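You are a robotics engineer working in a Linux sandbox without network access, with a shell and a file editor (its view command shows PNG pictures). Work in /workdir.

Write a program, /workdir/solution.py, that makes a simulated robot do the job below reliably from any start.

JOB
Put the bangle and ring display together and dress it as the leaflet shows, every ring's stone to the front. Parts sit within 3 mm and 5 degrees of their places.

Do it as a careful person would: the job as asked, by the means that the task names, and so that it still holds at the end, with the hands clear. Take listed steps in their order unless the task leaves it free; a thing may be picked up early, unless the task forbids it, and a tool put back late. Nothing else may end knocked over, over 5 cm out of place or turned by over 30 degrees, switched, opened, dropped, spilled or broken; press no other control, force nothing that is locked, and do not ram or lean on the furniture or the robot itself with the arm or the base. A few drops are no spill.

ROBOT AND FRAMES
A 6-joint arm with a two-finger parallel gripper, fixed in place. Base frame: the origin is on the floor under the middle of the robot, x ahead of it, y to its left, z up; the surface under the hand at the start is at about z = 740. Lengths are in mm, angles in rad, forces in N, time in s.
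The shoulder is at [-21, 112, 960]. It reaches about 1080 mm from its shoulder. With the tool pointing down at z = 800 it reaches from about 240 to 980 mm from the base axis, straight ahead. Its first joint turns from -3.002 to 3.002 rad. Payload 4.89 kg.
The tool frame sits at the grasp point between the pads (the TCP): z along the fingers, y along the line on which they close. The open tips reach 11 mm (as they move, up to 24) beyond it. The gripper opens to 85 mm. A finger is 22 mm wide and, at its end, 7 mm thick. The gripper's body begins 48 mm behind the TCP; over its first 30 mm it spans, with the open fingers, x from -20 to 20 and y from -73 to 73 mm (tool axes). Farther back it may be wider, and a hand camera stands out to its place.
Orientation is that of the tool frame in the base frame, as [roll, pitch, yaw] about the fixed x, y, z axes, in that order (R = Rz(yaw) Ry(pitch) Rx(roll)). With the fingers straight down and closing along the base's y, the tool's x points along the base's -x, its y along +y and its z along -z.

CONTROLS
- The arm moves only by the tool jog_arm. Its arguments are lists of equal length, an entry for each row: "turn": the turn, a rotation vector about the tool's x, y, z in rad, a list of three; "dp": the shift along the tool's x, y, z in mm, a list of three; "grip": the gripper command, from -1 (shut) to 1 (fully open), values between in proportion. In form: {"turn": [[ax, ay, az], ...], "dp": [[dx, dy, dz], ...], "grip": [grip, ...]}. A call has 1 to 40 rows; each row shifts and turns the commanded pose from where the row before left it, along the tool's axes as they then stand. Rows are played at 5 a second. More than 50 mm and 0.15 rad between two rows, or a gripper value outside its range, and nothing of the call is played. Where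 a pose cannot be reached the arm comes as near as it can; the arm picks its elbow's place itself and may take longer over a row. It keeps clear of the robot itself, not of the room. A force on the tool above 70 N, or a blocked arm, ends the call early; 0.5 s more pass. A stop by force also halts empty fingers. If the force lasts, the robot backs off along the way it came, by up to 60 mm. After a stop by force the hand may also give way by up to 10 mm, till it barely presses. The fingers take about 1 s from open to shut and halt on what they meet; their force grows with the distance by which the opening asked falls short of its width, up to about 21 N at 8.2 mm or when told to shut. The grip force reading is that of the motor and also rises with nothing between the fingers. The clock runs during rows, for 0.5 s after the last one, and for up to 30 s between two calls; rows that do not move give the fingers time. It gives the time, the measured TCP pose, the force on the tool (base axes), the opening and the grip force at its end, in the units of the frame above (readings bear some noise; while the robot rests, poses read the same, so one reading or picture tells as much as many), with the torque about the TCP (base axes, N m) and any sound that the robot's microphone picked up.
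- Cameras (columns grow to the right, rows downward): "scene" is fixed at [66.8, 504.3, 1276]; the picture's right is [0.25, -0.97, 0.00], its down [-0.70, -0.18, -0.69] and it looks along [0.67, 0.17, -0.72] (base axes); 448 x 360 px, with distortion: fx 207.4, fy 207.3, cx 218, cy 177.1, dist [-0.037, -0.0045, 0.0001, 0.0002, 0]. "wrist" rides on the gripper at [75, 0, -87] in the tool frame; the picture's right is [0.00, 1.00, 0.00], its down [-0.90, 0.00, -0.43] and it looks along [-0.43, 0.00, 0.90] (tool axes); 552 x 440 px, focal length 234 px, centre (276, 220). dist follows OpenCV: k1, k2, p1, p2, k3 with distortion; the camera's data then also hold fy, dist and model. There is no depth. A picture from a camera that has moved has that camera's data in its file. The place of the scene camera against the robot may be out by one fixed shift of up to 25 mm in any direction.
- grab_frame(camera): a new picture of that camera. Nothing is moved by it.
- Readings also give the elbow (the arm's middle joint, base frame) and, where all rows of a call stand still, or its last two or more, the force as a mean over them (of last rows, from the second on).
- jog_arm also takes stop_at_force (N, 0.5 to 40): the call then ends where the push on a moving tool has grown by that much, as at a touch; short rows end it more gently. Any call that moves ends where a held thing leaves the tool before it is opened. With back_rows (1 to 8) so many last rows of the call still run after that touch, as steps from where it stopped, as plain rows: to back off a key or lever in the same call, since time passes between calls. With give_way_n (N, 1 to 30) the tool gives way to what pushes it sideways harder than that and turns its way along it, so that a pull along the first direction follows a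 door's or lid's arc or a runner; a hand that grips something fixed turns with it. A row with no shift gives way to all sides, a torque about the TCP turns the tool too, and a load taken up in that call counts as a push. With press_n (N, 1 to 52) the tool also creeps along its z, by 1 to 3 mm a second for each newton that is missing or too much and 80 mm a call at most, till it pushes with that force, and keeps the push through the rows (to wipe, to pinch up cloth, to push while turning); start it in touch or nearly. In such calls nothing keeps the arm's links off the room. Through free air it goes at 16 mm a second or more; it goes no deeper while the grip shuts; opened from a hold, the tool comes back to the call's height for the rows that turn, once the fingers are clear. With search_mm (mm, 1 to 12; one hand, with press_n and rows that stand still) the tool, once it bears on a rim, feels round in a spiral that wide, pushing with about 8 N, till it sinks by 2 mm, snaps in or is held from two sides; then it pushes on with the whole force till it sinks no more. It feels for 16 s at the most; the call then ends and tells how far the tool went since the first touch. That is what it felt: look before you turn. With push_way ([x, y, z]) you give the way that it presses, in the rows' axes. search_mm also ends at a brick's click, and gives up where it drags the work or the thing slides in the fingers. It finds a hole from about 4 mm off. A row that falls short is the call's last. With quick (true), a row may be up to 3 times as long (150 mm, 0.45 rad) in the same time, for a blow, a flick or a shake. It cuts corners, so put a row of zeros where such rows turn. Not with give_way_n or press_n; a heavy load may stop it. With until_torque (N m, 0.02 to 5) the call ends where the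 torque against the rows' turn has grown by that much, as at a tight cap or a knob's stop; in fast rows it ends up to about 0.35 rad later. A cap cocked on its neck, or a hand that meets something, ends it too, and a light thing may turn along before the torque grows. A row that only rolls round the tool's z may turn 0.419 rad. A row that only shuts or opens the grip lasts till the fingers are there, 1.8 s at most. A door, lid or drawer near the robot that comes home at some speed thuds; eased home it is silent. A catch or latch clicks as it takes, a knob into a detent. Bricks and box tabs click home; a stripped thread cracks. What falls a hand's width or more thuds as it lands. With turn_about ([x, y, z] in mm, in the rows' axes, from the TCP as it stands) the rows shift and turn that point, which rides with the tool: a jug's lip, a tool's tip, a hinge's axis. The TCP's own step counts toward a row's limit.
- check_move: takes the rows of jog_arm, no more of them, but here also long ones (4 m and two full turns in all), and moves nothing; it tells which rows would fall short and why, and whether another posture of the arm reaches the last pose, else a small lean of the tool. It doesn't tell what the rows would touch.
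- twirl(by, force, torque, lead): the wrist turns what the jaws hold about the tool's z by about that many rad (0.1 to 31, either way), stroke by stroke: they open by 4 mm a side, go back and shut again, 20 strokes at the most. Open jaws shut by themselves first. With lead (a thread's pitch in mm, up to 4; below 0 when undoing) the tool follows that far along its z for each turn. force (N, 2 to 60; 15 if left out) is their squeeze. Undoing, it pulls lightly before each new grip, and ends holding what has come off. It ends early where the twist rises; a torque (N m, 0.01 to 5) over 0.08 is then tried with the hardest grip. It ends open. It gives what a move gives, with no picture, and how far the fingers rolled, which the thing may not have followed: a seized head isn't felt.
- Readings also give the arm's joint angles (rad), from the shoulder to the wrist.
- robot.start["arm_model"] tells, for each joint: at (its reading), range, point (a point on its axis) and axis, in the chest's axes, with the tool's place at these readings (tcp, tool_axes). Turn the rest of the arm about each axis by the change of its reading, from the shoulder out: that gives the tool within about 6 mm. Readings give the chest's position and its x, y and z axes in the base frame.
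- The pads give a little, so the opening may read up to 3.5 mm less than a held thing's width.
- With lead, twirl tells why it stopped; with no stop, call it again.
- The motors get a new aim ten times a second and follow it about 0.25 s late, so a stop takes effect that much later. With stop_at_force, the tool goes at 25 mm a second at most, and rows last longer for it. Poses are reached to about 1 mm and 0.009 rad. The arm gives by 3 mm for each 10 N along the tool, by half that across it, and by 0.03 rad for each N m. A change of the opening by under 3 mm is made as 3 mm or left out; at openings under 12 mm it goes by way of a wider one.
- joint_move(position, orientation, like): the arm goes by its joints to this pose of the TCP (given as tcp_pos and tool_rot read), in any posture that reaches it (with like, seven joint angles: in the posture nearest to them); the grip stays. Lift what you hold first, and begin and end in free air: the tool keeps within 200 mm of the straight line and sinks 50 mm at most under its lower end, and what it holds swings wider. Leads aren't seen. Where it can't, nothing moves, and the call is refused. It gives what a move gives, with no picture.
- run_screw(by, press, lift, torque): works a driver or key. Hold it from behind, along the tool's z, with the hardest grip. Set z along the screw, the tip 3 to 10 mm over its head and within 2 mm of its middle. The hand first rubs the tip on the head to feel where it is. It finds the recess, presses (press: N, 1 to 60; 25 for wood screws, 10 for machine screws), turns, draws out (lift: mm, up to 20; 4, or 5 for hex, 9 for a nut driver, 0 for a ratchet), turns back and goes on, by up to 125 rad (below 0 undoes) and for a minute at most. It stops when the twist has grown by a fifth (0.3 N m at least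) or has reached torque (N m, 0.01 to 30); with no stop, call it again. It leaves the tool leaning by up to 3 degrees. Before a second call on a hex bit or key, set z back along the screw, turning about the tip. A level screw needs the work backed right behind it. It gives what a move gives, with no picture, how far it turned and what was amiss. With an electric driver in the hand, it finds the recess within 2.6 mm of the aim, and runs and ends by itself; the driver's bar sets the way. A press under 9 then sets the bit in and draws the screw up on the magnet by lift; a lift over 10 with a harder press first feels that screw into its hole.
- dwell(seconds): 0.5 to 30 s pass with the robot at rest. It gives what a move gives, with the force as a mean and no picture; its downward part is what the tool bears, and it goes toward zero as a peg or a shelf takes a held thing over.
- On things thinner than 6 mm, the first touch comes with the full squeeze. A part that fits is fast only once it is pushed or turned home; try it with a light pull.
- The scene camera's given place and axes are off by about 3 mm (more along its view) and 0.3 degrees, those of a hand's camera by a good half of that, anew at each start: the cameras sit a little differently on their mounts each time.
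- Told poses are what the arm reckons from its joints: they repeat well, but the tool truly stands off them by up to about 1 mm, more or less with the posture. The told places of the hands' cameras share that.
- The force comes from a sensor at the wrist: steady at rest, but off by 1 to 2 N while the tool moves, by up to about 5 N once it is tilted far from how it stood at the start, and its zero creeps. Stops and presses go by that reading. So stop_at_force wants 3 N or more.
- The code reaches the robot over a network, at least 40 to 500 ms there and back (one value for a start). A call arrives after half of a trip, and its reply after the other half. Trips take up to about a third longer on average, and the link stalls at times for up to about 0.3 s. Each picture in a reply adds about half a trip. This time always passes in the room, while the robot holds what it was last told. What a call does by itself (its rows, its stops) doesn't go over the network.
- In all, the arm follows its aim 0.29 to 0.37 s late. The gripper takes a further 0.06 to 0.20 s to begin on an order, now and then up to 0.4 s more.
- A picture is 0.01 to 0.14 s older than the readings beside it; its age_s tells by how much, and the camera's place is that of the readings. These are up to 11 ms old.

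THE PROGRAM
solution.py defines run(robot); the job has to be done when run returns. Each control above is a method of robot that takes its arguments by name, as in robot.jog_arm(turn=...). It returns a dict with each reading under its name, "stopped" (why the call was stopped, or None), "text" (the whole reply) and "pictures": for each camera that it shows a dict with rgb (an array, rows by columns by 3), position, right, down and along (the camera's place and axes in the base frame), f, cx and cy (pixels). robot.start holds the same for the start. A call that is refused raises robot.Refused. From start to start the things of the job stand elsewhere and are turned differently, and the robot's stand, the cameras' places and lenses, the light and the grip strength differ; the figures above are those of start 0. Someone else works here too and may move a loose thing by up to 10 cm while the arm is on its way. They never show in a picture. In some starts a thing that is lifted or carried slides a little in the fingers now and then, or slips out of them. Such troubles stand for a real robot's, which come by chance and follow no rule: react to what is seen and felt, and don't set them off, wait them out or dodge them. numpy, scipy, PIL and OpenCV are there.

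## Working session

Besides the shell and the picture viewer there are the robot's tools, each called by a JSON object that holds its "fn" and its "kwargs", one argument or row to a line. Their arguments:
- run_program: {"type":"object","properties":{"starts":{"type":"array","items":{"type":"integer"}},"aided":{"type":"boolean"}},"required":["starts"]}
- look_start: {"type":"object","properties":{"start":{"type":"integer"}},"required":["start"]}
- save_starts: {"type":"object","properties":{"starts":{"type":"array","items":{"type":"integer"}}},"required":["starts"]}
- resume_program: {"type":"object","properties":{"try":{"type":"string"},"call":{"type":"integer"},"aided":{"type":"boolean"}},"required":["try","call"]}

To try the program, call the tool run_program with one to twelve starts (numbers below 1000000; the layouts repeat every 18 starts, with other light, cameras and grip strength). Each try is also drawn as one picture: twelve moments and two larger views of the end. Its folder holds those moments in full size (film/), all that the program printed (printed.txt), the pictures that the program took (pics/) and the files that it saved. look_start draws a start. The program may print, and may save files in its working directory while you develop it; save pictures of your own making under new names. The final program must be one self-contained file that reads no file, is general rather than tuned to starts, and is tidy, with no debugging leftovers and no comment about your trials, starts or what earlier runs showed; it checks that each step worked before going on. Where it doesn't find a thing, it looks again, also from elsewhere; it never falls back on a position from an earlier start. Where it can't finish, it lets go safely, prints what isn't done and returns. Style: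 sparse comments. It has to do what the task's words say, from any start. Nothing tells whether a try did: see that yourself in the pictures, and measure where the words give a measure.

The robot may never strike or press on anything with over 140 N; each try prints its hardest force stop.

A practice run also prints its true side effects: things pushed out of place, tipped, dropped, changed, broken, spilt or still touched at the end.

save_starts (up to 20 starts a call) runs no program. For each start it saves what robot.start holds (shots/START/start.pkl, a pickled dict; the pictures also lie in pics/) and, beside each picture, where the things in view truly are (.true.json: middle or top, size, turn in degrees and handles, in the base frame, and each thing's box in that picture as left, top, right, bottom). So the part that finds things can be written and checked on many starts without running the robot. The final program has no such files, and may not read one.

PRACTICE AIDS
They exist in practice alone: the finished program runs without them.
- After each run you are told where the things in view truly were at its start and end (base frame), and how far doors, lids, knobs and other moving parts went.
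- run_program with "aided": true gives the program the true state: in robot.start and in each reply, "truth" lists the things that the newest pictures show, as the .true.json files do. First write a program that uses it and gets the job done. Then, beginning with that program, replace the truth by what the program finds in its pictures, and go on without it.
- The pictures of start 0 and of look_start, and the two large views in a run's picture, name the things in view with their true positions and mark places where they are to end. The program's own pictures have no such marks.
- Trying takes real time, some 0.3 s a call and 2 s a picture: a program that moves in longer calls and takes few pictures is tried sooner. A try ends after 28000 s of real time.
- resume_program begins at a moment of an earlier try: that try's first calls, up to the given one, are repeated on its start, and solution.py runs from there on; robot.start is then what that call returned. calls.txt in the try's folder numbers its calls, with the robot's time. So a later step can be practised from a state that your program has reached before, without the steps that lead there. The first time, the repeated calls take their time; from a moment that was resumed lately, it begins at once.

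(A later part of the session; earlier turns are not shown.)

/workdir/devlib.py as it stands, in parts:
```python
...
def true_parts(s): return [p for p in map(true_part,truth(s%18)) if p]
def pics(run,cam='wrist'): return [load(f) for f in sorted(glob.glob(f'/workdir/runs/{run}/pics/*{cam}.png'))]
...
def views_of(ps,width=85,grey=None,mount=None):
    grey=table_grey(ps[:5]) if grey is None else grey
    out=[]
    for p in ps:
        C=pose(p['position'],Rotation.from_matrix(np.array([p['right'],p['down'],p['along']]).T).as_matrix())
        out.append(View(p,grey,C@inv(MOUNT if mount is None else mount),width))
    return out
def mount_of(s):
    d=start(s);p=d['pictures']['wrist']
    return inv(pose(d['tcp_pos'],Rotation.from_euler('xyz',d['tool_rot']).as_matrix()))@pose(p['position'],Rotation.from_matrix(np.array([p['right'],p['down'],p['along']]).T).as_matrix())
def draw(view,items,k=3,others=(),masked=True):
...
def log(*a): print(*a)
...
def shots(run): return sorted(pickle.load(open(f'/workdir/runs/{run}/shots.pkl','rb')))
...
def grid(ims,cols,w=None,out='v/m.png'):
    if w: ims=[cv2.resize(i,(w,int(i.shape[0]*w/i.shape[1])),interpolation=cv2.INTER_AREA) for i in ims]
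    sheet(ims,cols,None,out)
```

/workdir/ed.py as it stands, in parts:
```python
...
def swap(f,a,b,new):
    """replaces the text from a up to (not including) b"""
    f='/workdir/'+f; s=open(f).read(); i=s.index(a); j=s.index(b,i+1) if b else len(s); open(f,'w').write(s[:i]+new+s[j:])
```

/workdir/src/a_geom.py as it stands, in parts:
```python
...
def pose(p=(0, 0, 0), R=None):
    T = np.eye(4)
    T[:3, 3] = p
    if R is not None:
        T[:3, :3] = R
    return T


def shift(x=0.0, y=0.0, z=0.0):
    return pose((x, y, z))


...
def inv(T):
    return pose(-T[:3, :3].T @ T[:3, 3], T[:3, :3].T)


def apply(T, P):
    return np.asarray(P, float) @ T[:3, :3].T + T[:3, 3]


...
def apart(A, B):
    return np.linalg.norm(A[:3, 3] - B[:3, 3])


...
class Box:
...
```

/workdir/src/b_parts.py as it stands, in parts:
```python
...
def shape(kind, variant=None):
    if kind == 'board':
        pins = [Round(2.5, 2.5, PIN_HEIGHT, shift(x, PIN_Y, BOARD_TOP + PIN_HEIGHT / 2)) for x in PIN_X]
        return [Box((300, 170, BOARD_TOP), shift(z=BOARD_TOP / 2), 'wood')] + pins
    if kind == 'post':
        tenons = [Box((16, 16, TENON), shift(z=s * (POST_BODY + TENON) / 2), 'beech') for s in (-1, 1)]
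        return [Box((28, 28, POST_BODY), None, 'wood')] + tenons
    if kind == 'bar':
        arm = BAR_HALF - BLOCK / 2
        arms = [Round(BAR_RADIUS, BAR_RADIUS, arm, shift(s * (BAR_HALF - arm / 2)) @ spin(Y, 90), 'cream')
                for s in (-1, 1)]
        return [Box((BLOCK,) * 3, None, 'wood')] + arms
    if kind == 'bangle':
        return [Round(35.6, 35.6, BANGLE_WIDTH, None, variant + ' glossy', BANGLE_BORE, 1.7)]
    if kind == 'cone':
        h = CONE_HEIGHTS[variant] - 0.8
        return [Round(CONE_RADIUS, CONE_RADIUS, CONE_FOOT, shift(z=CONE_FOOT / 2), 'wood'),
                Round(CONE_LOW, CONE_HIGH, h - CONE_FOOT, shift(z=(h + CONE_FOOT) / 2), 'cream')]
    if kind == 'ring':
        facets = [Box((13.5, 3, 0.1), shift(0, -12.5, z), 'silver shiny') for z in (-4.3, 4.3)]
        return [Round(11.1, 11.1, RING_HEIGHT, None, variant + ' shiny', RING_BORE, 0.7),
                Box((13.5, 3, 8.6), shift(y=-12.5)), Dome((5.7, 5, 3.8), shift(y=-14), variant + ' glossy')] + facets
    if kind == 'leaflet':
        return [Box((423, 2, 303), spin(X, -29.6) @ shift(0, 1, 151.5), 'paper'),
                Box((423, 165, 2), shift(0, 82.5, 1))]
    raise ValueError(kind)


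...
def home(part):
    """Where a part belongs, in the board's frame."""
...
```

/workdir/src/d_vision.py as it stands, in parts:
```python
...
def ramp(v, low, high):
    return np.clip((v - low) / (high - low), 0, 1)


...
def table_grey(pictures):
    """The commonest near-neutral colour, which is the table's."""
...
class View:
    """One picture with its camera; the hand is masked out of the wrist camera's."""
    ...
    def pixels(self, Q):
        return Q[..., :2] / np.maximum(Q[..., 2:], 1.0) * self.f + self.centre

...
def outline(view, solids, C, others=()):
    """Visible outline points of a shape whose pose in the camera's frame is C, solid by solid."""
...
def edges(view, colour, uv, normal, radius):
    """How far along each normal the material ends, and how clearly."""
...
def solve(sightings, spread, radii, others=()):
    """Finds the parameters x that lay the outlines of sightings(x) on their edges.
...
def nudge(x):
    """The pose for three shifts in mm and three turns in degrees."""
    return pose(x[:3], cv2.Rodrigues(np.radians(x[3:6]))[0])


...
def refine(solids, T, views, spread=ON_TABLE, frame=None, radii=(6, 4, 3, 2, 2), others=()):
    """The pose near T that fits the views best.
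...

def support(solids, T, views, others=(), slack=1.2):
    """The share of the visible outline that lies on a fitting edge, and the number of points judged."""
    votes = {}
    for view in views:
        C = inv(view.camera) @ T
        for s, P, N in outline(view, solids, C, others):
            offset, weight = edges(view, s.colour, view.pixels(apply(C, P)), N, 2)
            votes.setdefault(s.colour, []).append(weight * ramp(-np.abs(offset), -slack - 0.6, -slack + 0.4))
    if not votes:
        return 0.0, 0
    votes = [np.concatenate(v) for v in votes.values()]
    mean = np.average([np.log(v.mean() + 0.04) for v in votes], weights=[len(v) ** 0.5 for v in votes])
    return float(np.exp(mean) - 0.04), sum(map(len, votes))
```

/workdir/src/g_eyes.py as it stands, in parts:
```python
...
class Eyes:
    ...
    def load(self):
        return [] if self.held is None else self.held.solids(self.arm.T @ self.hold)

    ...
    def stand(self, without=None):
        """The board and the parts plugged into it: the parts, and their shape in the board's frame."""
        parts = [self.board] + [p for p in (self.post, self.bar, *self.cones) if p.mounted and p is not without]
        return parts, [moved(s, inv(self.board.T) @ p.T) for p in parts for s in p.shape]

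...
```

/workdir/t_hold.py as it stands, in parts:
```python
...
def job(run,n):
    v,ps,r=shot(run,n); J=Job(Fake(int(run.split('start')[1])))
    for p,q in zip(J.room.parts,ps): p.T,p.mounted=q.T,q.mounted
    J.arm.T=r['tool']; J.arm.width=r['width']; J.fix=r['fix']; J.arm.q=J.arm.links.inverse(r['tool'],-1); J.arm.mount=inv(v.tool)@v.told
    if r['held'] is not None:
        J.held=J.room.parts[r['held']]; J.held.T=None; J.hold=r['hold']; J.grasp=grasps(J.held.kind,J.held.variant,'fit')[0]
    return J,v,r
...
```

```bash
cd /workdir && cat src/h_hands.py src/i_job.py
```

```text
# ---------------------------------------------------------------- handling

# How freely a part may turn between the pads, about the tool's axes.
IN_HAND = {'post': (0, 4, 0), 'bar': (0, 4, 0), 'bangle': (2, 8, 2), 'cone': (0.3, 5, 0.3), 'ring': (0.5, 3, 10)}


class NoPlan(Trouble):
    """No grasp serves both ends of a move."""


class Hands(Eyes):
    """Picks things up and sets them down, looking before and after."""

    def settle(self, T, **options):
        stopped = self.arm.line(T, rest=2, **options)
        if stopped:
            raise Trouble(f'the hand was stopped: {stopped}')

    def holding(self):
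        return self.held is not None and abs(self.arm.width - self.grasp.span) < 5

    def feel_hold(self, view):
        """Checks that the part is still held, and measures how."""
        part, arm = self.held, self.arm
        if not self.holding():
            raise Trouble(f'the {part} is not in the fingers')
        now, pads = arm.T @ self.hold, arm.T @ shift(z=tip(self.grasp.span) - 8)
        ray = unit((apply(self.hold, part.skin.mean(0)) - arm.mount[:3, 3]) * (1, 0, 1))
        across = np.vstack([np.diag((0, 0.3, 0, *IN_HAND[part.kind])), (*2 * np.cross(Y, ray), 0, 0, 0)])
        free = np.vstack([across, (*3 * ray, 0, 0, 0)])
        # One view tells depth badly, so a part counts as slid that way only if it then fits clearly better.
        fits = [self.rate(part, now, [view], across, pads), self.rate(part, now, [view], free, pads)]
        if max(share for share, _ in fits) < 0.55:
            slides = [pads @ shift(x, 0, z) @ spin(Y, turn) @ inv(pads) @ now
                      for x, z, turn in itertools.product(range(-10, 11, 5), range(-10, 16, 5), range(-24, 25, 12))]
            slides.sort(key=lambda T: -support(part.shape, T, [view], self.room.solids(), 2.5)[0])
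            fits.append(max((self.rate(part, T, [view], free, pads) for T in slides[:3]), key=lambda fit: fit[0]))
        share, T = fits[int(np.argmax([fit[0] - cost for fit, cost in zip(fits, (0, 0.1, 0.2))]))]
        log(' hold', part, 'w', arm.width, np.round([f[0] for f in fits], 2), (inv(pads) @ T @ inv(now) @ pads)[:3, 3], np.degrees(rotvec(inv(pads) @ T @ inv(now) @ pads)))
        if share > 0.5:
            self.hold = inv(arm.T) @ T

    def approach(self, part, grasp):
        """Brings the open hand before the part, looking twice; tells whether the part lies as planned."""
        arm, planned = self.arm, part.T
        if grasp.opening < arm.width - 2:
            arm.jaws(grasp.opening)
        self.go(planned @ grasp.at @ shift(z=-60))
        if grasp.opening >= arm.width - 2:
            arm.jaws(grasp.opening)
        for back in (60, 30):
            if back == 30:
                self.settle(part.T @ grasp.at @ shift(z=-back))
            seen = self.sight(part, [self.look()])
            if not (seen and near(part, planned, 5)):
                self.settle(planned @ grasp.at @ shift(z=-60))
                if not seen:
                    self.lose(part, planned)
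                    raise Trouble(f'the {part} is not where it was')
                return False
        return True

    def pick(self, part, use, goals, ways, base):
        """Takes hold of the part in a way that suits one of the goals, and returns that goal."""
        arm = self.arm
        for _ in range(4):
            plan = self.planner.transfer(part, use, goals, ways, base)
            if plan is None:
                raise NoPlan(f'no grasp suits the {part}')
            _, grasp, part.T, goal = plan
            log('pick', part, use, round(plan[0], 1), 'tilt', round(angle((part.T @ grasp.at)[:3, 2], -Z)), round(angle((goal @ grasp.at)[:3, 2], -Z)))
            if self.approach(part, grasp):
                break
        else:
            raise Trouble(f'the {part} does not stay where it is seen')
        T = part.T @ grasp.at
        self.settle(T @ shift(z=-30))
        if arm.line(T, stop_at_force=10) and apart(arm.T, T) > 2.5:
            arm.line(T @ shift(z=-60))
            self.lose(part, part.T)
            raise Trouble(f'the hand met something on its way to the {part}')
        log('  at', (inv(T) @ arm.T)[:3, 3], arm.force)
        arm.jaws(0)
        # The pads centre the part between them and square it to their faces.
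        off = inv(arm.T) @ T
        self.hold = shift(off[0, 3], 0, off[2, 3]) @ spin(Y, np.degrees(rotvec(off)[1])) @ inv(grasp.at)
        self.held, self.grasp = part, grasp
        self.lose(part, part.T)
        if not self.holding():
            raise Trouble(f'the fingers missed the {part}')
        return goal

    def lift(self, height=25.0):
        self.settle(shift(z=height) @ self.arm.aim, step=8)
        self.feel_hold(self.look())

    def release(self, mounted):
        """Lets go and draws the hand back."""
        part, arm = self.held, self.arm
        part.T, part.mounted, self.held = arm.T @ self.hold, mounted, None
        arm.jaws(self.grasp.opening)
        arm.follow([arm.aim @ shift(z=-back) for back in (2, 6, 12, 20, 30, 42, 54, 60, 60)])

    def free_spots(self, part):
        """Resting poses on bare table within the kit's ground, handiest first."""
        rest, yaws = resting(part.kind, part.variant)[0]
        things, base = self.room.solids((part,)), self.arm.links.base
        now = self.arm.T[:3, 3] if part.T is None else part.T[:3, 3]
        spots = []
        for x, y in self.chart.xy[::6, ::6].reshape(-1, 2):
            for yaw in range(0, max(yaws, 1), 45):
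                T = flat(x, y, yaw) @ rest
                P = apply(T, part.skin[::7])
                if sample(self.bare, self.chart.cells(P)).min() > 25 and self.room.on_ground(P):
                    room, reach = distance(things, P).min(), np.linalg.norm((T[:3, 3] - base)[:2])
                    if room > 22:
                        spots.append((abs(reach - 620) + 0.4 * np.linalg.norm(T[:3, 3] - now) - 5 * room, T))
        return [T for _, T in sorted(spots, key=lambda spot: spot[0])]

    def set_down(self, goal):
        part, arm = self.held, self.arm
        self.feel_hold(self.look(shift(z=25) @ goal @ inv(self.hold)))
        T = goal @ inv(self.hold)
        self.settle(shift(z=8) @ T)
        arm.line(shift(z=-3) @ T, step=2, stop_at_force=4)
        self.release(False)
        part.T = pose((part.T - goal)[:3, 3] * (1, 1, 0)) @ goal

    def put_aside(self):
        """Sets the held part down wherever the present hold allows."""
        part, grasp = self.held, copy.copy(self.grasp)
        grasp.at = inv(self.hold)
        spots = self.free_spots(part)
        for i in range(0, min(len(spots), 60), 6):
            found = self.planner.stance(part, grasp, [T @ S for T in spots[i:i + 6] for S in symmetries(part.kind)], [25 * Z])
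            if found is not None:
                return self.set_down(found[1])
        raise Trouble(f'there is no place to put the {part} down')

    def take(self, part, use, goal, way, base):
        """Picks the part up for a goal on the board, by way of a handier place if need be; returns the goal."""
        for _ in range(3):
            goals, ways = [self.board.T @ goal], [self.board.T[:3, :3] @ way]
            try:
                return inv(self.board.T) @ self.pick(part, use, goals, ways, base)
            except NoPlan:
                spots = (T for T in self.free_spots(part)[:80] if self.planner.transfer(part, use, goals, ways, base, T))
                there = self.pick(part, 'move', list(itertools.islice(spots, 12)), [25 * Z], [])
                self.lift()
                self.set_down(there)
        raise NoPlan(f'no grasp suits the {part}')

    def aim_at(self, goal):
        """Looks at the held part and the stand; returns the tool pose for the goal, or None if the stand has moved."""
        view = self.look()
        self.feel_hold(view)
        D = self.align(view, (self.board.T @ goal)[:3, 3])
        return None if D is None else D @ self.board.T @ goal @ inv(self.hold)

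    def carry(self, goal, way):
        """Brings the held part to a shift of way from its goal on the board; returns the goal's tool pose."""
        for _ in range(4):
            planned = self.board.T @ goal @ inv(self.hold)
            if min(self.room.gap(planned, self.arm.width, self.room.solids())) < -2:
                raise Trouble(f'the {self.held} cannot be fitted as it is held')
            self.go(pose(self.board.T[:3, :3] @ way) @ planned)
            T = self.aim_at(goal)
            if T is None:
                self.measure_stand(lost=True)
            elif apart(T, planned) < 6:
                return T
        raise Trouble(f'the {self.held} cannot be lined up')

    def plug(self, T, lead, force, search):
        """Lowers the held part onto its tenon or pin, lead deep, to the tool pose T; tells whether it went home."""
        arm = self.arm

        def push(force):
            arm.line(shift(z=-force / 3 - 3) @ T, step=3, stop_at_force=force)
            log('  push', force, (arm.T - T)[:3, 3], arm.force)
            return (arm.T - T)[2, 3]

        self.settle(shift(z=lead + 5) @ T)
        if push(6) > lead / 2 and self.holding():
            arm.follow([arm.aim] * 2, press_n=12, search_mm=search, push_way=(arm.aim[:3, :3].T @ -Z).tolist())
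            log('  search', arm.reply['stopped'], (arm.T - T)[:3, 3], arm.force)
        T = pose((arm.T - T)[:3, 3] * (1, 1, 0)) @ T
        return self.holding() and (arm.T - T)[2, 3] < lead - 4 and push(force) < 3

    def free_hand(self):
        """After a mishap: draws the hand clear, and puts down what it still holds."""
        part, arm = self.held, self.arm
        if part is None:
            return
        if not self.holding():
            self.release(False)
            self.lose(part, part.T)
            return
        x, y, z = (inv(self.board.T @ home(self.bar)) @ arm.T @ self.hold)[:3, 3]
        if part.kind == 'bangle' and abs(x) < BAR_HALF + 12 and np.hypot(y, z) < 16:
            if abs(x) < BAR_HALF - 8:
                return self.release(True)
            self.settle(pose(self.board.T[:3, 0] * np.sign(x) * 30) @ arm.aim, step=8)
        else:
            load = apply(arm.T @ self.hold, part.skin)
            height = next((h for h in range(0, 70, 10) if distance(self.room.solids(), load + h * Z).min() > 9), 30)
            self.settle(shift(z=height) @ arm.aim, step=8)
        self.feel_hold(self.look())
        self.put_aside()


def near(part, T, tolerance):
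    """Whether the part stands at T, to within tolerance at every point."""
    P = np.array([(0, 0, 0), (0, 0, 37.0)]) if part.kind in ('bangle', 'cone') else part.skin
    return np.linalg.norm(apply(part.T, P) - apply(T, P), axis=1).max() < tolerance


# ---------------------------------------------------------------- the job

HOOK = BAR_HALF - 18
LIFTED = BANGLE_BORE - BAR_RADIUS - 1.5

# The measured miss, in mm and degrees, up to which a part is left as it is.
GOOD = {'post': (3, 3.5), 'bar': (3, 3.5), 'cone': (3, 4), 'bangle': (1.7, 3), 'ring': (2.2, 2.5)}


def along_bar(x):
    """The shift that takes a hanging bangle from x to just off the nearer end of the bar."""
    return np.array([np.sign(x) * (BAR_HALF + 22) - x, 0, LIFTED])


class Job(Hands):
    def fit_plugged(self, part):
        lead, force = (PIN_HEIGHT, 15) if part.kind == 'cone' else (TENON, 25)
        way = (lead + 12) * Z
        goal = self.take(part, 'fit', home(part), way, [self.post if part is self.bar else self.board])
        self.lift()
        for search in (4, 7):
            T = self.carry(goal, way)
            if self.plug(T, lead, force, search):
                self.release(True)
                part.T = self.board.T @ goal
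                return
            self.lift(T[2, 3] + way[2] - self.arm.T[2, 3])
        raise Trouble(f'the {part} does not go in')

    def hookable(self, part, x):
        """Whether a bangle fresh from the table can be hung on the bar at x."""
        poses = [self.board.T @ on_bar(x) @ S for S in symmetries('bangle')]
        ways = [self.board.T[:3, :3] @ along_bar(x)]
        return any(self.planner.stance(part, grasp, poses, ways) for grasp in grasps('bangle', part.variant, 'hang'))

    def hang(self, goal, T):
        """Slides the held bangle along the bar to the tool pose T, and lets it down."""
        arm = self.arm
        self.settle(shift(z=LIFTED) @ T, stop_at_force=6)
        seen = self.aim_at(goal)
        T = T if seen is None else seen
        self.settle(shift(z=6) @ T)
        arm.line(shift(z=-1) @ T, step=1.5, stop_at_force=3)
        log('  hung', arm.reply['stopped'], (arm.T - T)[:3, 3], arm.force)
        self.release(True)

    def fit_bangle(self, part):
        """Hangs a bangle on an end of the bar, takes it afresh from above and brings it to its place."""
        x = home(part)[0, 3]
        if not part.mounted:
            end = np.sign(x) * HOOK if self.hookable(part, np.sign(x) * HOOK) else -np.sign(x) * HOOK
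            goal = self.take(part, 'hang', on_bar(end), along_bar(end), [])
            self.lift()
            self.hang(goal, self.carry(goal, along_bar(end)))
        now = (inv(self.board.T) @ part.T)[0, 3]
        way = LIFTED * Z if now * x > 0 else along_bar(x)
        goal = inv(self.board.T) @ self.pick(part, 'fit', [self.board.T @ home(part)], [self.board.T[:3, :3] @ way], [])
        self.lift(LIFTED)
        if now * x > 0:
            self.hang(goal, self.board.T @ goal @ inv(self.hold))
        else:
            self.settle(pose(self.board.T[:3, 0] * along_bar(now)[0]) @ self.arm.aim, stop_at_force=6)
            self.hang(goal, self.carry(goal, way))

    def fit_ring(self, part):
        arm, cone = self.arm, self.cones[part.pin]
        lead = BOARD_TOP + CONE_HEIGHTS[cone.variant] + RING_HEIGHT / 2 - home(part)[2, 3]
        way, clear = (lead + 8) * Z, 55 if part.mounted else 25
        goal = self.take(part, 'fit', home(part), way, [cone])
        self.lift(clear)
        T = self.carry(goal, way)
        self.settle(shift(z=lead + 5) @ T)
        arm.line(shift(z=-6) @ T, step=3, stop_at_force=6)
        log('  seated', arm.reply['stopped'], (arm.T - T)[:3, 3], arm.force)
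        if (arm.T - T)[2, 3] > 8 or not self.holding():
            raise Trouble(f'the {part} does not go down on its cone')
        self.release(True)

    def miss(self, part, views):
        """How far from its place the views show a part, in mm and degrees; None if they do not show it."""
        aligned = []
        for view in views:
            D = self.align(view, part.T[:3, 3], part)
            if D is not None:
                aligned.append(copy.copy(view))
                aligned[-1].camera = inv(D) @ view.camera
        if not aligned or not self.sight(part, aligned):
            return None
        seen, place = part.T, self.board.T @ home(part)
        if part.kind in ('bangle', 'cone'):
            turn = min(angle(seen[:3, 2], (place @ S)[:3, 2]) for S in symmetries(part.kind))
        else:
            turn = min(np.degrees(np.linalg.norm(rotvec(inv(place @ S) @ seen))) for S in symmetries(part.kind))
        log(' MISS', part, (inv(self.board.T) @ seen - home(part))[:3, 3], round(turn, 1))
        return np.array([apart(seen, place), turn])

    def facing(self, points, span, count, ignore, tilts):
        """Pictures taken square to the row of pins, from the front where the arm can."""
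        square = heading(self.board.T[:3, 1])
        for yaws in ([square + 180 + d for d in (0, 15, -15, 30, -30)], range(0, 360, 20)):
            views = self.views_of(points, span, count, ignore, yaws=yaws, tilts=tilts)
            if views:
                return views
        return []

    def inspect(self, part, lenience):
        """Tells whether a part that sits on the stand is in its place."""
        before = inv(self.board.T) @ part.T
        for doubt in (False, True):
            if doubt:
                self.measure_stand(lost=True)
            points = apply(part.T, part.skin)
            span = 135 + 0.5 * np.linalg.norm(np.ptp(points, axis=0))
            miss = self.miss(part, self.facing(points, span, 1 + doubt, (part,), (10, 0, 25, -10, 40)))
            if miss is not None:
                good = np.all(miss < lenience * np.array(GOOD[part.kind]))
                if good and part.kind in ('post', 'bar', 'cone'):
                    part.T = self.board.T @ min((home(part) @ S for S in symmetries(part.kind)),
                                                key=lambda T: np.abs(T - before).sum())
                return good
        self.lose(part, part.T)
        raise Trouble(f'the {part} is not seen on the stand')

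    def see_to(self, part):
        """Fits a part and checks it, as often as it takes within reason."""
        fit = {'bangle': self.fit_bangle, 'ring': self.fit_ring}.get(part.kind, self.fit_plugged)
        fits = 0
        for _ in range(12):
            try:
                self.free_hand()
                if part.T is None:
                    self.find(part)
                if part.mounted and self.inspect(part, 1 + 0.2 * min(max(fits - 1, 0), 3)):
                    return
                fit(part)
                fits += 1
            except (Trouble, self.robot.Refused) as why:
                print(f'{part}: {why}')
                log('TROUBLE', part, why)
        raise Trouble(f'the {part} could not be put in its place')

    def steps(self):
        """The parts in the leaflet's order."""
        yield self.post
        yield self.bar
        for step in BANGLE_STEPS:
            # A bangle that has to be hooked on at the other end goes first, while that end is free.
            yield from sorted((self.bangles[c] for c in step),
                              key=lambda part: self.hookable(part, np.sign(home(part)[0, 3]) * HOOK))
        yield from self.cones
        yield from self.rings.values()

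    def build(self):
        self.survey()
        for part in self.steps():
            self.see_to(part)
            self.done.append(part)
        self.rise()
```

```bash
cd /workdir && cat h_log.py h_rings.py devlib.py ed.py lg.sh t_hold.py t_cal2.py; nproc; ls runs
```

```text
import time as _time
np.set_printoptions(suppress=True, linewidth=220, precision=2)
_T0 = _time.process_time()
_LOG = []
def log(*a):
    _LOG.append(' '.join(str(x) for x in a).replace('array', '').replace('np.float64', ''))
def flush_log():
    open('log.txt', 'w').write('\n'.join(_LOG) + f'\ncpu {_time.process_time() - _T0:.0f}\n')

import pickle as _pickle
NAMES={'jade':'green','gilt':'gilt','carnelian':'red','lapis':'blue'}
class Spy:
    """Records the state of the job at each picture."""
    def __init__(self, robot):
        self._r = robot; self.start = robot.start; self.Refused = robot.Refused; self.truth = robot.start.get('truth'); self.n = 0
        self.job = None; self.shots = {}; self.all_truth = {}
    def __getattr__(self, name):
        def call(**k):
            r = getattr(self._r, name)(**k)
            self.n += 1
            if name == 'grab_frame':
                J = self.job
                self.truth = r.get('truth'); _LOG.append(f'#{self.n}')
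                for t in self.truth or []: self.all_truth[t['name']] = t
                self.shots[self.n] = dict(tool=J.arm.T, width=J.arm.width, fix=J.fix, grey=J.grey, truth=self.truth, hold=J.hold, time=J.arm.reply['time_s'],
                    held=None if J.held is None else J.room.parts.index(J.held), parts=[(p.T, p.mounted) for p in J.room.parts])
            elif r.get('sound') or 'heard' in r['text'] or 'sound' in r['text']:
                log('   SOUND', r.get('sound'), r['text'][-200:])
            return r
        return call
    def save(self):
        _pickle.dump(self.shots, open('shots.pkl', 'wb'))

def true_of(truth, part):
    name = {'post': 'square post', 'bar': 'bangle bar', 'board': 'display board'}.get(part.kind)
    if part.kind == 'bangle': name = {v: k for k, v in NAMES.items()}[part.variant] + ' bangle'
    if part.kind == 'cone': name = part.variant + ' ring cone'
    if part.kind == 'ring': name = part.variant + ' enamel ring'
    c = [t for t in truth or [] if t['name'] == name]
    if part.T is not None: c.sort(key=lambda t: np.linalg.norm(np.array(t['centre']) - part.T[:3, 3]))
    return c[0] if c else None

class Logged(Job):
    def miss(self, part, views):
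        m = Job.miss(self, part, views)
        t = true_of(self.robot.truth, part)
        if t: log(' TRUE', part, apply(inv(self.board.T), t['centre']) - home(part)[:3, 3], round((t['yaw'] - heading(self.board.T[:3, 0]) + 180) % 360 - 180, 1), t.get('tilt'))
        return m

def harness(robot, cls, body):
    import traceback
    robot = Spy(robot)
    J = robot.job = cls(robot)
    try:
        body(J)
    except Exception:
        print(traceback.format_exc()[-600:])
    flush_log(); robot.save()

class Rings(Logged):
    def sight(self, part, views, needed=0.4):
        ok = Job.sight(self, part, views, needed)
        t = true_of(self.robot.truth, part)
        if part.kind == 'ring' and t and not part.mounted:
            T = flat(*t['centre'][:2], t['yaw'], 4.5) @ shift(y=3.9)
            E = inv(T) @ part.T
            flip = E[2, 2] < 0
            yaw = heading((E @ spin(Y, 180 * flip))[:3, 0])
            log('   vs truth', E[:2, 3], round(yaw, 1))
            if apart(T, part.T) < 12 and (not ok or abs(yaw) > 8):
                log('   HELPED'); part.T = T @ spin(Y, 180 * flip); return True
        return ok
    def steps(self):
        for r in self.rings.values():
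            t = self.robot.all_truth.get(r.variant + ' enamel ring')
            if t and (r.T is None or np.linalg.norm(r.T[:3, 3] - t['centre']) > 10):
                log('SURVEY MISSED', r); r.T = flat(*t['centre'][:2], t['yaw'], 4.5) @ shift(y=3.9)
        yield from self.cones
        yield from self.rings.values()
    def see_to(self, part):
        fit = {'ring': self.fit_ring}.get(part.kind, self.fit_plugged)
        for i in range(2):
            try:
                self.free_hand()
                if part.T is None: self.find(part)
                fit(part)
                self.inspect(part, 1)
                return
            except Trouble as why:
                log('TROUBLE', part, why)

def run(robot):
    harness(robot, Rings, lambda J: J.build())
from util import *
import glob,re,os,time
for f in sorted(glob.glob('/workdir/src/*.py')): exec(compile(open(f).read(),f,'exec'))
NAMES={'jade':'green','gilt':'gilt','carnelian':'red','lapis':'blue'}
def true_part(t):
    n=t['name'];c=t['centre'];y=t['yaw']
    if n=='display board': return Part('board',None,flat(c[0],c[1],y))
    if n=='square post': return Part('post',None,flat(c[0],c[1],y,14)@spin(X,90))
    if n=='bangle bar': return Part('bar',None,flat(c[0],c[1],y,23))
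    if n.endswith(' bangle'): return Part('bangle',NAMES[n.split()[0]],flat(c[0],c[1],y,7.5))
    if n.endswith('cone'): return Part('cone',n.split()[0],flat(c[0],c[1],y))
    if n.endswith('enamel ring'): return Part('ring',n.split()[0],flat(c[0],c[1],y,4.5)@shift(y=3.9))
def true_parts(s): return [p for p in map(true_part,truth(s%18)) if p]
def pics(run,cam='wrist'): return [load(f) for f in sorted(glob.glob(f'/workdir/runs/{run}/pics/*{cam}.png'))]
MOUNT=pose((75,0,-87),Rotation.from_matrix(np.array([[0,1,0],[-0.9026,0,-0.4305],[-0.4305,0,0.9026]]).T).as_matrix())
def views_of(ps,width=85,grey=None,mount=None):
    grey=table_grey(ps[:5]) if grey is None else grey
    out=[]
    for p in ps:
        C=pose(p['position'],Rotation.from_matrix(np.array([p['right'],p['down'],p['along']]).T).as_matrix())
        out.append(View(p,grey,C@inv(MOUNT if mount is None else mount),width))
    return out
def mount_of(s):
    d=start(s);p=d['pictures']['wrist']
    return inv(pose(d['tcp_pos'],Rotation.from_euler('xyz',d['tool_rot']).as_matrix()))@pose(p['position'],Rotation.from_matrix(np.array([p['right'],p['down'],p['along']]).T).as_matrix())
def draw(view,items,k=3,others=(),masked=True):
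    im=cv2.resize(view.rgb[:,:,::-1].astype(np.uint8),None,fx=k,fy=k,interpolation=cv2.INTER_CUBIC)
    for solids,T in items:
        C=inv(view.camera)@T
        for s,P,N in outline(view,solids,C,others):
            uv=view.pixels(apply(C,P)); o,w=edges(view,s.colour,uv,N,2)
            for q,oo,ww in zip(uv,o,w):
                cv2.circle(im,tuple(np.round((q+.5)*k-.5).astype(int).tolist()),1,(0,255,0) if ww>.4 and abs(oo)<1.2 else (0,0,255),-1 if k>2 else 0)
    return im
def log(*a): print(*a)
def montage(run,idx=None,cols=5,f=.6,out='v/m.png'):
    fs=sorted(glob.glob(f'/workdir/runs/{run}/pics/*wrist.png'))
    fs=fs if idx is None else [fs[i] for i in idx]
    t=[]
    for x in fs:
        im=cv2.resize(cv2.imread(x),None,fx=f,fy=f,interpolation=cv2.INTER_AREA if f<1 else cv2.INTER_CUBIC); cv2.putText(im,os.path.basename(x)[:-10],(3,14),0,.5,(0,255,255),1); t.append(im)
    while len(t)%cols: t.append(t[0]*0)
    cv2.imwrite('/workdir/'+out,np.vstack([np.hstack(t[i:i+cols]) for i in range(0,len(t),cols)]))
def replay(run):
    s=int(run.split('start')[1]); ps=pics(run); grey=table_grey(ps[1:5]); V=views_of(ps,85,grey,mount_of(s%18) if s<18 else None)
    parts=true_parts(s); b=parts[0]
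    mv=lambda x:b.T@nudge(np.array([x[0],x[1],0,0,0,x[2]]))
    x=solve(lambda x:[(v,b.shape,inv(v.told@nudge(x[3:]))@mv(x)) for v in V[1:9]],(10,10,10,2.5,2.5,2.5,.25,.25,.25),(5,3,2,2),[q for p in parts[1:] for q in p.solids()])
    for v in V: v.camera=v.told@nudge(x[3:])
    b.T=mv(x)
    return V,parts
def crop(v,P,r,k,items=None,others=()):
    uv=v.project(P[None])[0]; im=draw(v,items or [],k,others); im=cv2.copyMakeBorder(im,r*k,r*k,r*k,r*k,0)
    x,y=(uv*k).astype(int)+r*k
    return im[y-r*k:y+r*k,x-r*k:x+r*k]
def sheet(tiles,cols,size=None,out='v/m.png'):
    if size: tiles=[cv2.resize(t,(size,size),interpolation=cv2.INTER_AREA) for t in tiles]
    tiles=list(tiles)
    while len(tiles)%cols: tiles.append(tiles[0]*0)
    cv2.imwrite('/workdir/'+out,np.vstack([np.hstack(tiles[i:i+cols]) for i in range(0,len(tiles),cols)]))
import pickle
def shot(run,n,_c={}):
    """The view at call n with the job's state: (view, parts, record)."""
    if run not in _c: _c[run]=pickle.load(open(f'/workdir/runs/{run}/shots.pkl','rb'))
    r=_c[run][n]; p=load(sorted(glob.glob(f'/workdir/runs/{run}/pics/*_wrist.png'),key=lambda f:int(os.path.basename(f).split('_')[0]))[1+sorted(_c[run]).index(n)])
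    last=_c[run][max(_c[run])]
    v=View(p,last['grey'],r['tool'],r['width']); v.camera=v.told@last['fix']
    parts=[Part(k) for k in ('leaflet','board','post','bar')]+[Part('bangle',c) for s in BANGLE_STEPS for c in s]+[Part('cone',s,pin=i) for i,s in enumerate(CONE_ROW)]+[Part('ring',c,pin=i) for i,c in enumerate(RING_ROW)]
    for q,(T,m) in zip(parts,r['parts']): q.T,q.mounted=T,m
    if r['held'] is not None: parts[r['held']].T=r['tool']@r['hold']
    return v,parts,r
def shots(run): return sorted(pickle.load(open(f'/workdir/runs/{run}/shots.pkl','rb')))
def overlay(run,n,k=2,only=None):
    v,ps,r=shot(run,n); ps=[p for p in ps[1:] if p.T is not None]
    im=cv2.resize(v.rgb[:,:,::-1].astype(np.uint8),None,fx=k,fy=k,interpolation=cv2.INTER_CUBIC)
    for p in ps:
        C=inv(v.camera)@p.T
        for s,P,N in outline(v,p.shape,C,[x for q in ps if q is not p for x in q.solids()]):
            uv=v.pixels(apply(C,P)); o,w=edges(v,s.colour,uv,N,2)
            for q,oo,ww in zip(uv,o,w): cv2.circle(im,tuple(np.round((q+.5)*k-.5).astype(int).tolist()),1,(0,255,0) if ww>.4 and abs(oo)<1.2 else (0,0,255),-1 if k>2 else 0)
    cv2.putText(im,str(n),(5,20),0,.7,(0,255,255),2)
    return im
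def grid(ims,cols,w=None,out='v/m.png'):
    if w: ims=[cv2.resize(i,(w,int(i.shape[0]*w/i.shape[1])),interpolation=cv2.INTER_AREA) for i in ims]
    sheet(ims,cols,None,out)
def sub(f,a,b):
    f='/workdir/'+f; s=open(f).read(); assert s.count(a)==1,(f,a,s.count(a)); open(f,'w').write(s.replace(a,b))
def swap(f,a,b,new):
    """replaces the text from a up to (not including) b"""
    f='/workdir/'+f; s=open(f).read(); i=s.index(a); j=s.index(b,i+1) if b else len(s); open(f,'w').write(s[:i]+new+s[j:])
#!/bin/bash
grep -v candidates runs/$1/log.txt | tr '\n' '|' | sed 's/|#/ #/g' | tr '|' '\n' | sed -E 's/\[ +/[/g; s/ +\]/]/g; s/  +/ /g' | cut -c1-${2:-150}
from devlib import *
import devlib,sys
np.set_printoptions(suppress=True,linewidth=200,precision=2)
class Fake:
    def __init__(s,n): s.start=start(n%18); s.Refused=ValueError
def job(run,n):
    v,ps,r=shot(run,n); J=Job(Fake(int(run.split('start')[1])))
    for p,q in zip(J.room.parts,ps): p.T,p.mounted=q.T,q.mounted
    J.arm.T=r['tool']; J.arm.width=r['width']; J.fix=r['fix']; J.arm.q=J.arm.links.inverse(r['tool'],-1); J.arm.mount=inv(v.tool)@v.told
    if r['held'] is not None:
        J.held=J.room.parts[r['held']]; J.held.T=None; J.hold=r['hold']; J.grasp=grasps(J.held.kind,J.held.variant,'fit')[0]
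    return J,v,r
if __name__=='__main__':
  tiles=[]
  for run in sys.argv[2:]:
    for n in shots(run):
        J,v,r=job(run,n)
        if J.held is None or J.held.kind!=sys.argv[1]: continue
        print(n,end='');J.feel_hold(v); T=J.arm.T@J.hold
        t=[t for t in r['truth'] or [] if t['name']==J.held.variant+' enamel ring']
        if t: print('      yaw err',round((heading(T[:3,1])-90-t[0]['yaw']+180)%360-180,1),t[0].get('tilt'))
        tiles.append(crop(v,T[:3,3],45,3,[(J.held.shape,T)],J.room.solids()))
  sheet(tiles[:18],6,270)
from devlib import *
np.set_printoptions(suppress=True,linewidth=200,precision=2)
R=[]
for s in range(18):
    d=start(s); p=d['pictures']['wrist']; v=View(p,table_grey([p])); tool=pose(d['tcp_pos'],Rotation.from_euler('xyz',d['tool_rot']).as_matrix())
    pads=[Box((22,1.2,26),shift(0,y*43.1,-2),'black') for y in (-1,1)]
    x=solve(lambda x:[(v,pads,inv(v.told@nudge(x))@tool)],(4,4,4,0,0,.5),(7,5,3,2,2))
    v.camera=v.told@nudge(x); R.append([*x,*support(pads,tool,[v]),d['width']])
R=np.array(R);print(R[:,[0,1,2,5,6,8]].T);print(R.mean(0),R.std(0))
im=draw(v,[(pads,tool)],4);cv2.imwrite('v/m.png',im[220*4:330*4,130*4:420*4])
2
002_start1
003_start0
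004_start0
005_start2
006_start0
007_start0
007_start10
007_start12
007_start13
007_start17
007_start4
007_start5
007_start7
008_start0
009_start1
010_start1
011_start1
011_start2
012_start3
012_start5
```

View /workdir/start0/pics/000_scene.png

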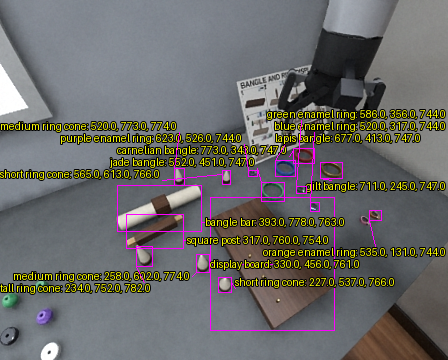

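```bash
cd /workdir && cp -r src src_old2 && cat > /tmp/e1.py <<'EOF'
import sys; sys.path.insert(0,'/workdir')
from ed import *
swap('src/d_vision.py','def support(',None,'''def ballots(solids, T, views, others, slack):
    """For each visible solid: its material, how well each outline point lies on an edge, and what ways it pins down."""
    for view in views:
        C = inv(view.camera) @ T
        for s, P, N in outline(view, solids, C, others):
            uv = view.pixels(apply(C, P))
            offset, weight = edges(view, s.colour, uv, N, 2)
            normals = np.c_[N, np.sum(N * (view.centre - uv), axis=1) / view.f] @ C[:3, :3]
            yield s.colour, weight * ramp(-np.abs(offset), -slack - 0.6, -slack + 0.4), normals


def support(solids, T, views, others=(), slack=1.2):
    """The share of the visible outline that lies on a fitting edge, and the number of points judged."""
    votes = {}
    for colour, vote, _ in ballots(solids, T, views, others, slack):
        votes.setdefault(colour, []).append(vote)
    if not votes:
        return 0.0, 0
    votes = [np.concatenate(v) for v in votes.values()]
    mean = np.average([np.log(v.mean() + 0.04) for v in votes], weights=[len(v) ** 0.5 for v in votes])
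    return float(np.exp(mean) - 0.04), sum(map(len, votes))


def anchored(solids, T, views, others=(), slack=1.5):
    """The share of fitting outline along the shape's x or along its y, whichever is less."""
    fitting, judged = np.zeros(2), np.full(2, 4.0)
    for _, vote, normals in ballots(solids, T, views, others, slack):
        fitting += vote @ normals[:, :2] ** 2
        judged += (normals[:, :2] ** 2).sum(0)
    return (fitting / judged).min()
''')
EOF
python /tmp/e1.py; ls runs/011_start2 runs/012_start3 | head -30; cat > t_al.py <<'EOF'
from t_hold import *
for run in sys.argv[1:]:
    out=[]
    for n in shots(run):
        J,v,r=job(run,n)
        if J.held is None or J.board.T is None: continue
        goal=J.board.T@home(J.held)
        if apart(goal,J.arm.T@J.hold)>70: continue
        parts,solids=J.stand(); others=J.room.solids(parts)+J.load()
        row=[]
        for dx in (0,12,-30,56):
            T=refine(solids,J.board.T@shift(dx),[v],(2,2,0,0,0,.3),pose(goal[:3,3]),(6,4,3,2),others)
            row.append('%.2f/%.2f'%(support(solids,T,[v],others)[0],anchored(solids,T,[v],others)))
        print(n,J.held,*row)
EOF
python t_al.py 012_start3 012_start5
```

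```text
runs/011_start2:
calls.txt
film
film.png
log.txt
pics
printed.txt
solution.py

runs/012_start3:
calls.txt
film
film.png
log.txt
pics
printed.txt
shots.pkl
solution.py
52 short cone 0.96/0.84 0.72/0.03 0.64/0.01 0.69/0.03
71 medium cone 0.87/0.81 0.20/0.03 0.12/0.00 0.49/0.06
90 tall cone 0.84/0.86 0.26/0.04 0.22/0.04 0.49/0.20
109 medium cone 0.90/0.90 0.90/0.89 0.30/0.05 0.53/0.36
129 short cone 0.86/0.84 0.63/0.23 0.20/0.07 0.51/0.42
150 orange ring 0.85/0.87 0.14/0.04 0.09/0.02 0.56/0.52
168 blue ring 0.80/0.78 0.20/0.05 0.08/0.02 0.44/0.47
186 purple ring 0.85/0.83 0.19/0.05 0.11/0.03 0.39/0.32
204 green ring 0.78/0.75 0.16/0.06 0.11/0.04 0.39/0.31
222 pink ring 0.74/0.73 0.16/0.04 0.11/0.04 0.38/0.30
55 short cone 0.70/0.02 0.68/0.02 0.67/0.02 0.68/0.03
74 medium cone 0.65/0.36 0.19/0.03 0.15/0.02 0.47/0.04
93 tall cone 0.61/0.30 0.27/0.04 0.21/0.04 0.54/0.22
112 medium cone 0.62/0.38 0.48/0.09 0.31/0.07 0.55/0.36
132 short cone 0.58/0.48 0.58/0.16 0.38/0.07 0.45/0.38
143 short cone 0.48/0.51 0.42/0.05 0.31/0.09 0.63/0.43
154 short cone 0.48/0.50 0.40/0.04 0.29/0.08 0.63/0.43
165 short cone 0.48/0.51 0.42/0.04 0.30/0.07 0.64/0.40
```

```bash
cd /workdir && cat > t_cal3.py <<'EOF'
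from devlib import *
import sys
np.set_printoptions(suppress=True,linewidth=200,precision=2)
PADS=[Box((22,1.2,26),shift(0,y*43.1,-2),'black') for y in (-1,1)]
tiles=[]
for run in sys.argv[1:]:
    s=int(run.split('start')[1]); ps=pics(run); grey=table_grey(ps[1:5]); V=views_of(ps[:9],85,grey,mount_of(s%18))[1:9]
    parts=true_parts(s); b=parts[0]; others=[q for p in parts[1:] for q in p.solids()]
    mv=lambda x:b.T@nudge(np.array([x[0],x[1],0,0,0,x[2]]))
    x=solve(lambda x:[(v,b.shape,inv(v.told@nudge(x[3:]))@mv(x)) for v in V],(10,10,10,2.5,2.5,2.5,.25,.25,.25),(5,3,2,2),others)
    pic=dict(V[0].picture,rgb=np.percentile([v.rgb for v in V],75,axis=0))
    pv=View(pic,grey); tool=V[0].tool; C=inv(pv.told)@tool
    rot=np.r_[0,0,0,x[6:]]
    y=solve(lambda y:[(pv,PADS,inv(nudge(np.r_[y,x[6:]]))@C)],(4,4,4),(7,5,3,2,2))
    pv.camera=pv.told@nudge(np.r_[y,x[6:]])
    print(run,'board',x[:3],'cam',x[3:6],x[6:],'pads',y,'diff',y-x[3:6],np.round(support(PADS,tool,[pv]),2))
    tiles.append(draw(pv,[(PADS,tool)],3)[230*3:330*3,140*3:410*3])
grid(tiles[:6],2)
EOF
python t_cal3.py 007_start0 007_start4 007_start5 007_start7 007_start10 007_start12 007_start13 007_start17 011_start2 012_start3 012_start5
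```

```text
007_start0 board [-0.38  1.15 -0.1 ] cam [-1.45  0.72 -3.05] [-0.    0.05  0.08] pads [-1.26 -0.09 -1.44] diff [ 0.18 -0.82  1.61] [  0.69 131.  ]
007_start4 board [ 2.38 -0.61 -0.52] cam [1.18 1.98 1.44] [ 0.32 -0.   -0.18] pads [0.8  1.09 3.66] diff [-0.38 -0.9   2.22] [  0.68 140.  ]
007_start5 board [-0.21 -0.35 -0.41] cam [ 0.1   2.51 -4.38] [-0.23  0.09  0.14] pads [ 0.79  1.54 -3.11] diff [ 0.69 -0.97  1.27] [  0.68 128.  ]
007_start7 board [-0.44  0.21  0.27] cam [-0.79  1.68  2.52] [-0.07 -0.04 -0.  ] pads [-0.41  1.71  3.96] diff [0.38 0.03 1.44] [  0.68 139.  ]
007_start10 board [-0.68  0.49  0.18] cam [-1.18  0.06 -4.19] [0.14 0.21 0.08] pads [-1.01 -0.76 -3.21] diff [ 0.17 -0.83  0.98] [  0.69 130.  ]
007_start12 board [-1.2   0.53  0.52] cam [ 0.51  1.64 -2.61] [ 0.17  0.13 -0.36] pads [ 0.86 -0.07 -1.38] diff [ 0.35 -1.71  1.23] [  0.7 132. ]
007_start13 board [ 0.52 -0.18  0.46] cam [0.35 0.59 1.25] [-0.1  -0.    0.07] pads [1.35 0.28 3.13] diff [ 1.   -0.31  1.88] [  0.68 138.  ]
007_start17 board [ 1.25 -2.18  0.72] cam [1.9  1.82 2.3 ] [ 0.19  0.16 -0.18] pads [1.26 1.99 3.71] diff [-0.64  0.17  1.41] [  0.67 139.  ]
011_start2 board [-0.16  0.23  0.19] cam [0.08 2.52 1.89] [0.21 0.02 0.23] pads [-0.55  1.57  3.48] diff [-0.63 -0.94  1.59] [  0.68 138.  ]
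012_start3 board [0.19 0.2  0.11] cam [-0.61  2.99 -2.41] [ 0.15 -0.03  0.08] pads [-1.91  2.3  -0.77] diff [-1.31 -0.68  1.63] [  0.68 131.  ]
012_start5 board [-0.22 -0.58 -0.24] cam [ 0.4   2.04 -4.15] [-0.27  0.06 -0.09] pads [ 0.68  1.4  -2.93] diff [ 0.28 -0.64  1.23] [  0.69 128.  ]
```

View /workdir/v/m.png

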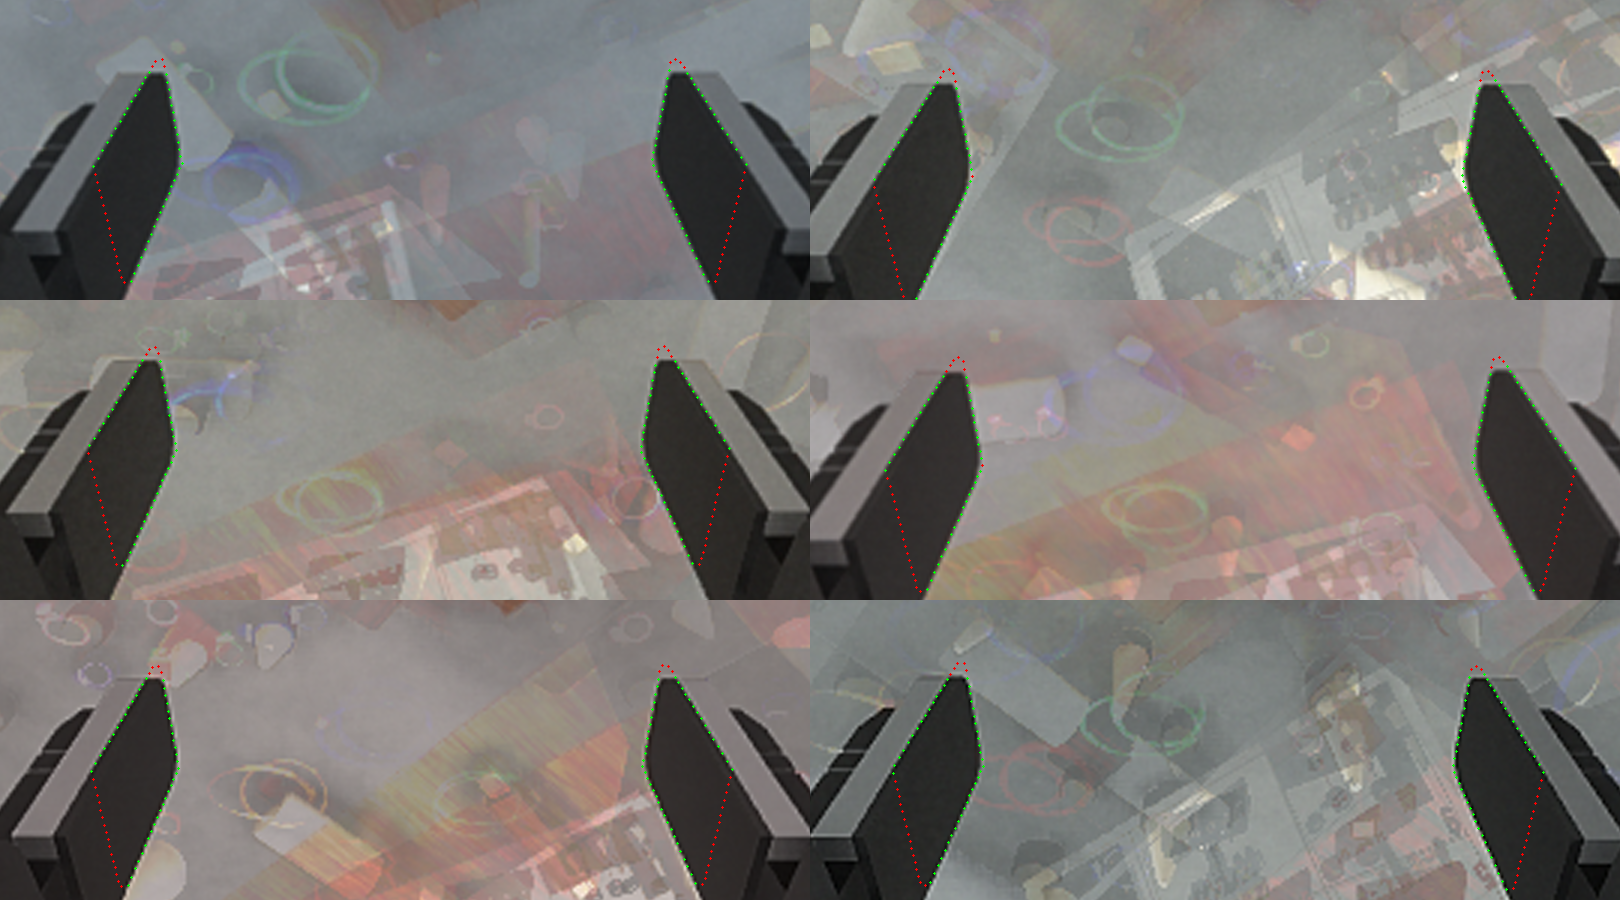

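```bash
cd /workdir && sed -i 's/Box((300, 170, BOARD_TOP), shift/Box((298.8, 168.8, BOARD_TOP), shift/' src/b_parts.py && python t_cal3.py 007_start0 007_start4 007_start5 007_start7 007_start10 007_start12 007_start13 007_start17 011_start2 012_start3 012_start5 | cut -c1-150
```

```text
007_start0 board [-0.36  1.08 -0.09] cam [-1.33  0.42 -1.85] [0.01 0.03 0.08] pads [-1.22 -0.06 -1.45] diff [ 0.11 -0.49  0.39] [  0.69 131.  ]
007_start4 board [ 2.66 -0.61 -0.46] cam [1.27 1.57 2.92] [ 0.31 -0.   -0.25] pads [0.73 1.02 3.77] diff [-0.53 -0.54  0.86] [  0.68 140.  ]
007_start5 board [-0.23 -0.34 -0.34] cam [-0.15  2.3  -3.2 ] [-0.2   0.15  0.09] pads [ 0.64  1.61 -3.13] diff [ 0.79 -0.7   0.07] [  0.68 128.  ]
007_start7 board [-0.39  0.2   0.35] cam [-0.78  1.37  3.75] [-0.06 -0.   -0.07] pads [-0.53  1.73  3.94] diff [0.25 0.36 0.19] [  0.67 139.  ]
007_start10 board [-0.71  0.35  0.3 ] cam [-0.89 -0.55 -3.2 ] [ 0.09  0.2  -0.02] pads [-1.08 -0.85 -3.22] diff [-0.19 -0.29 -0.02] [  0.69 130.  ]
007_start12 board [-1.17  0.54  0.53] cam [ 0.41  1.38 -1.2 ] [ 0.18  0.15 -0.38] pads [ 0.81 -0.05 -1.38] diff [ 0.39 -1.43 -0.17] [  0.69 132.  ]
007_start13 board [ 0.56 -0.27  0.51] cam [0.26 0.73 2.47] [-0.    0.03  0.06] pads [1.29 0.46 3.08] diff [ 1.02 -0.27  0.61] [  0.68 138.  ]
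007_start17 board [ 1.29 -2.19  0.65] cam [1.73 1.81 3.65] [ 0.26  0.18 -0.14] pads [1.28 2.12 3.65] diff [-0.45  0.31 -0.  ] [  0.67 139.  ]
011_start2 board [-0.13  0.32  0.1 ] cam [0.13 2.47 3.13] [0.23 0.   0.28] pads [-0.47  1.59  3.49] diff [-0.59 -0.88  0.36] [  0.68 138.  ]
012_start3 board [ 0.11  0.34 -0.01] cam [-0.58  2.8  -1.18] [ 0.14 -0.05  0.14] pads [-1.82  2.29 -0.77] diff [-1.24 -0.51  0.41] [  0.68 131.  ]
012_start5 board [-0.23 -0.38 -0.17] cam [ 0.4   1.98 -3.09] [-0.24  0.06 -0.16] pads [ 0.62  1.45 -2.92] diff [ 0.22 -0.53  0.17] [  0.69 128.  ]
```

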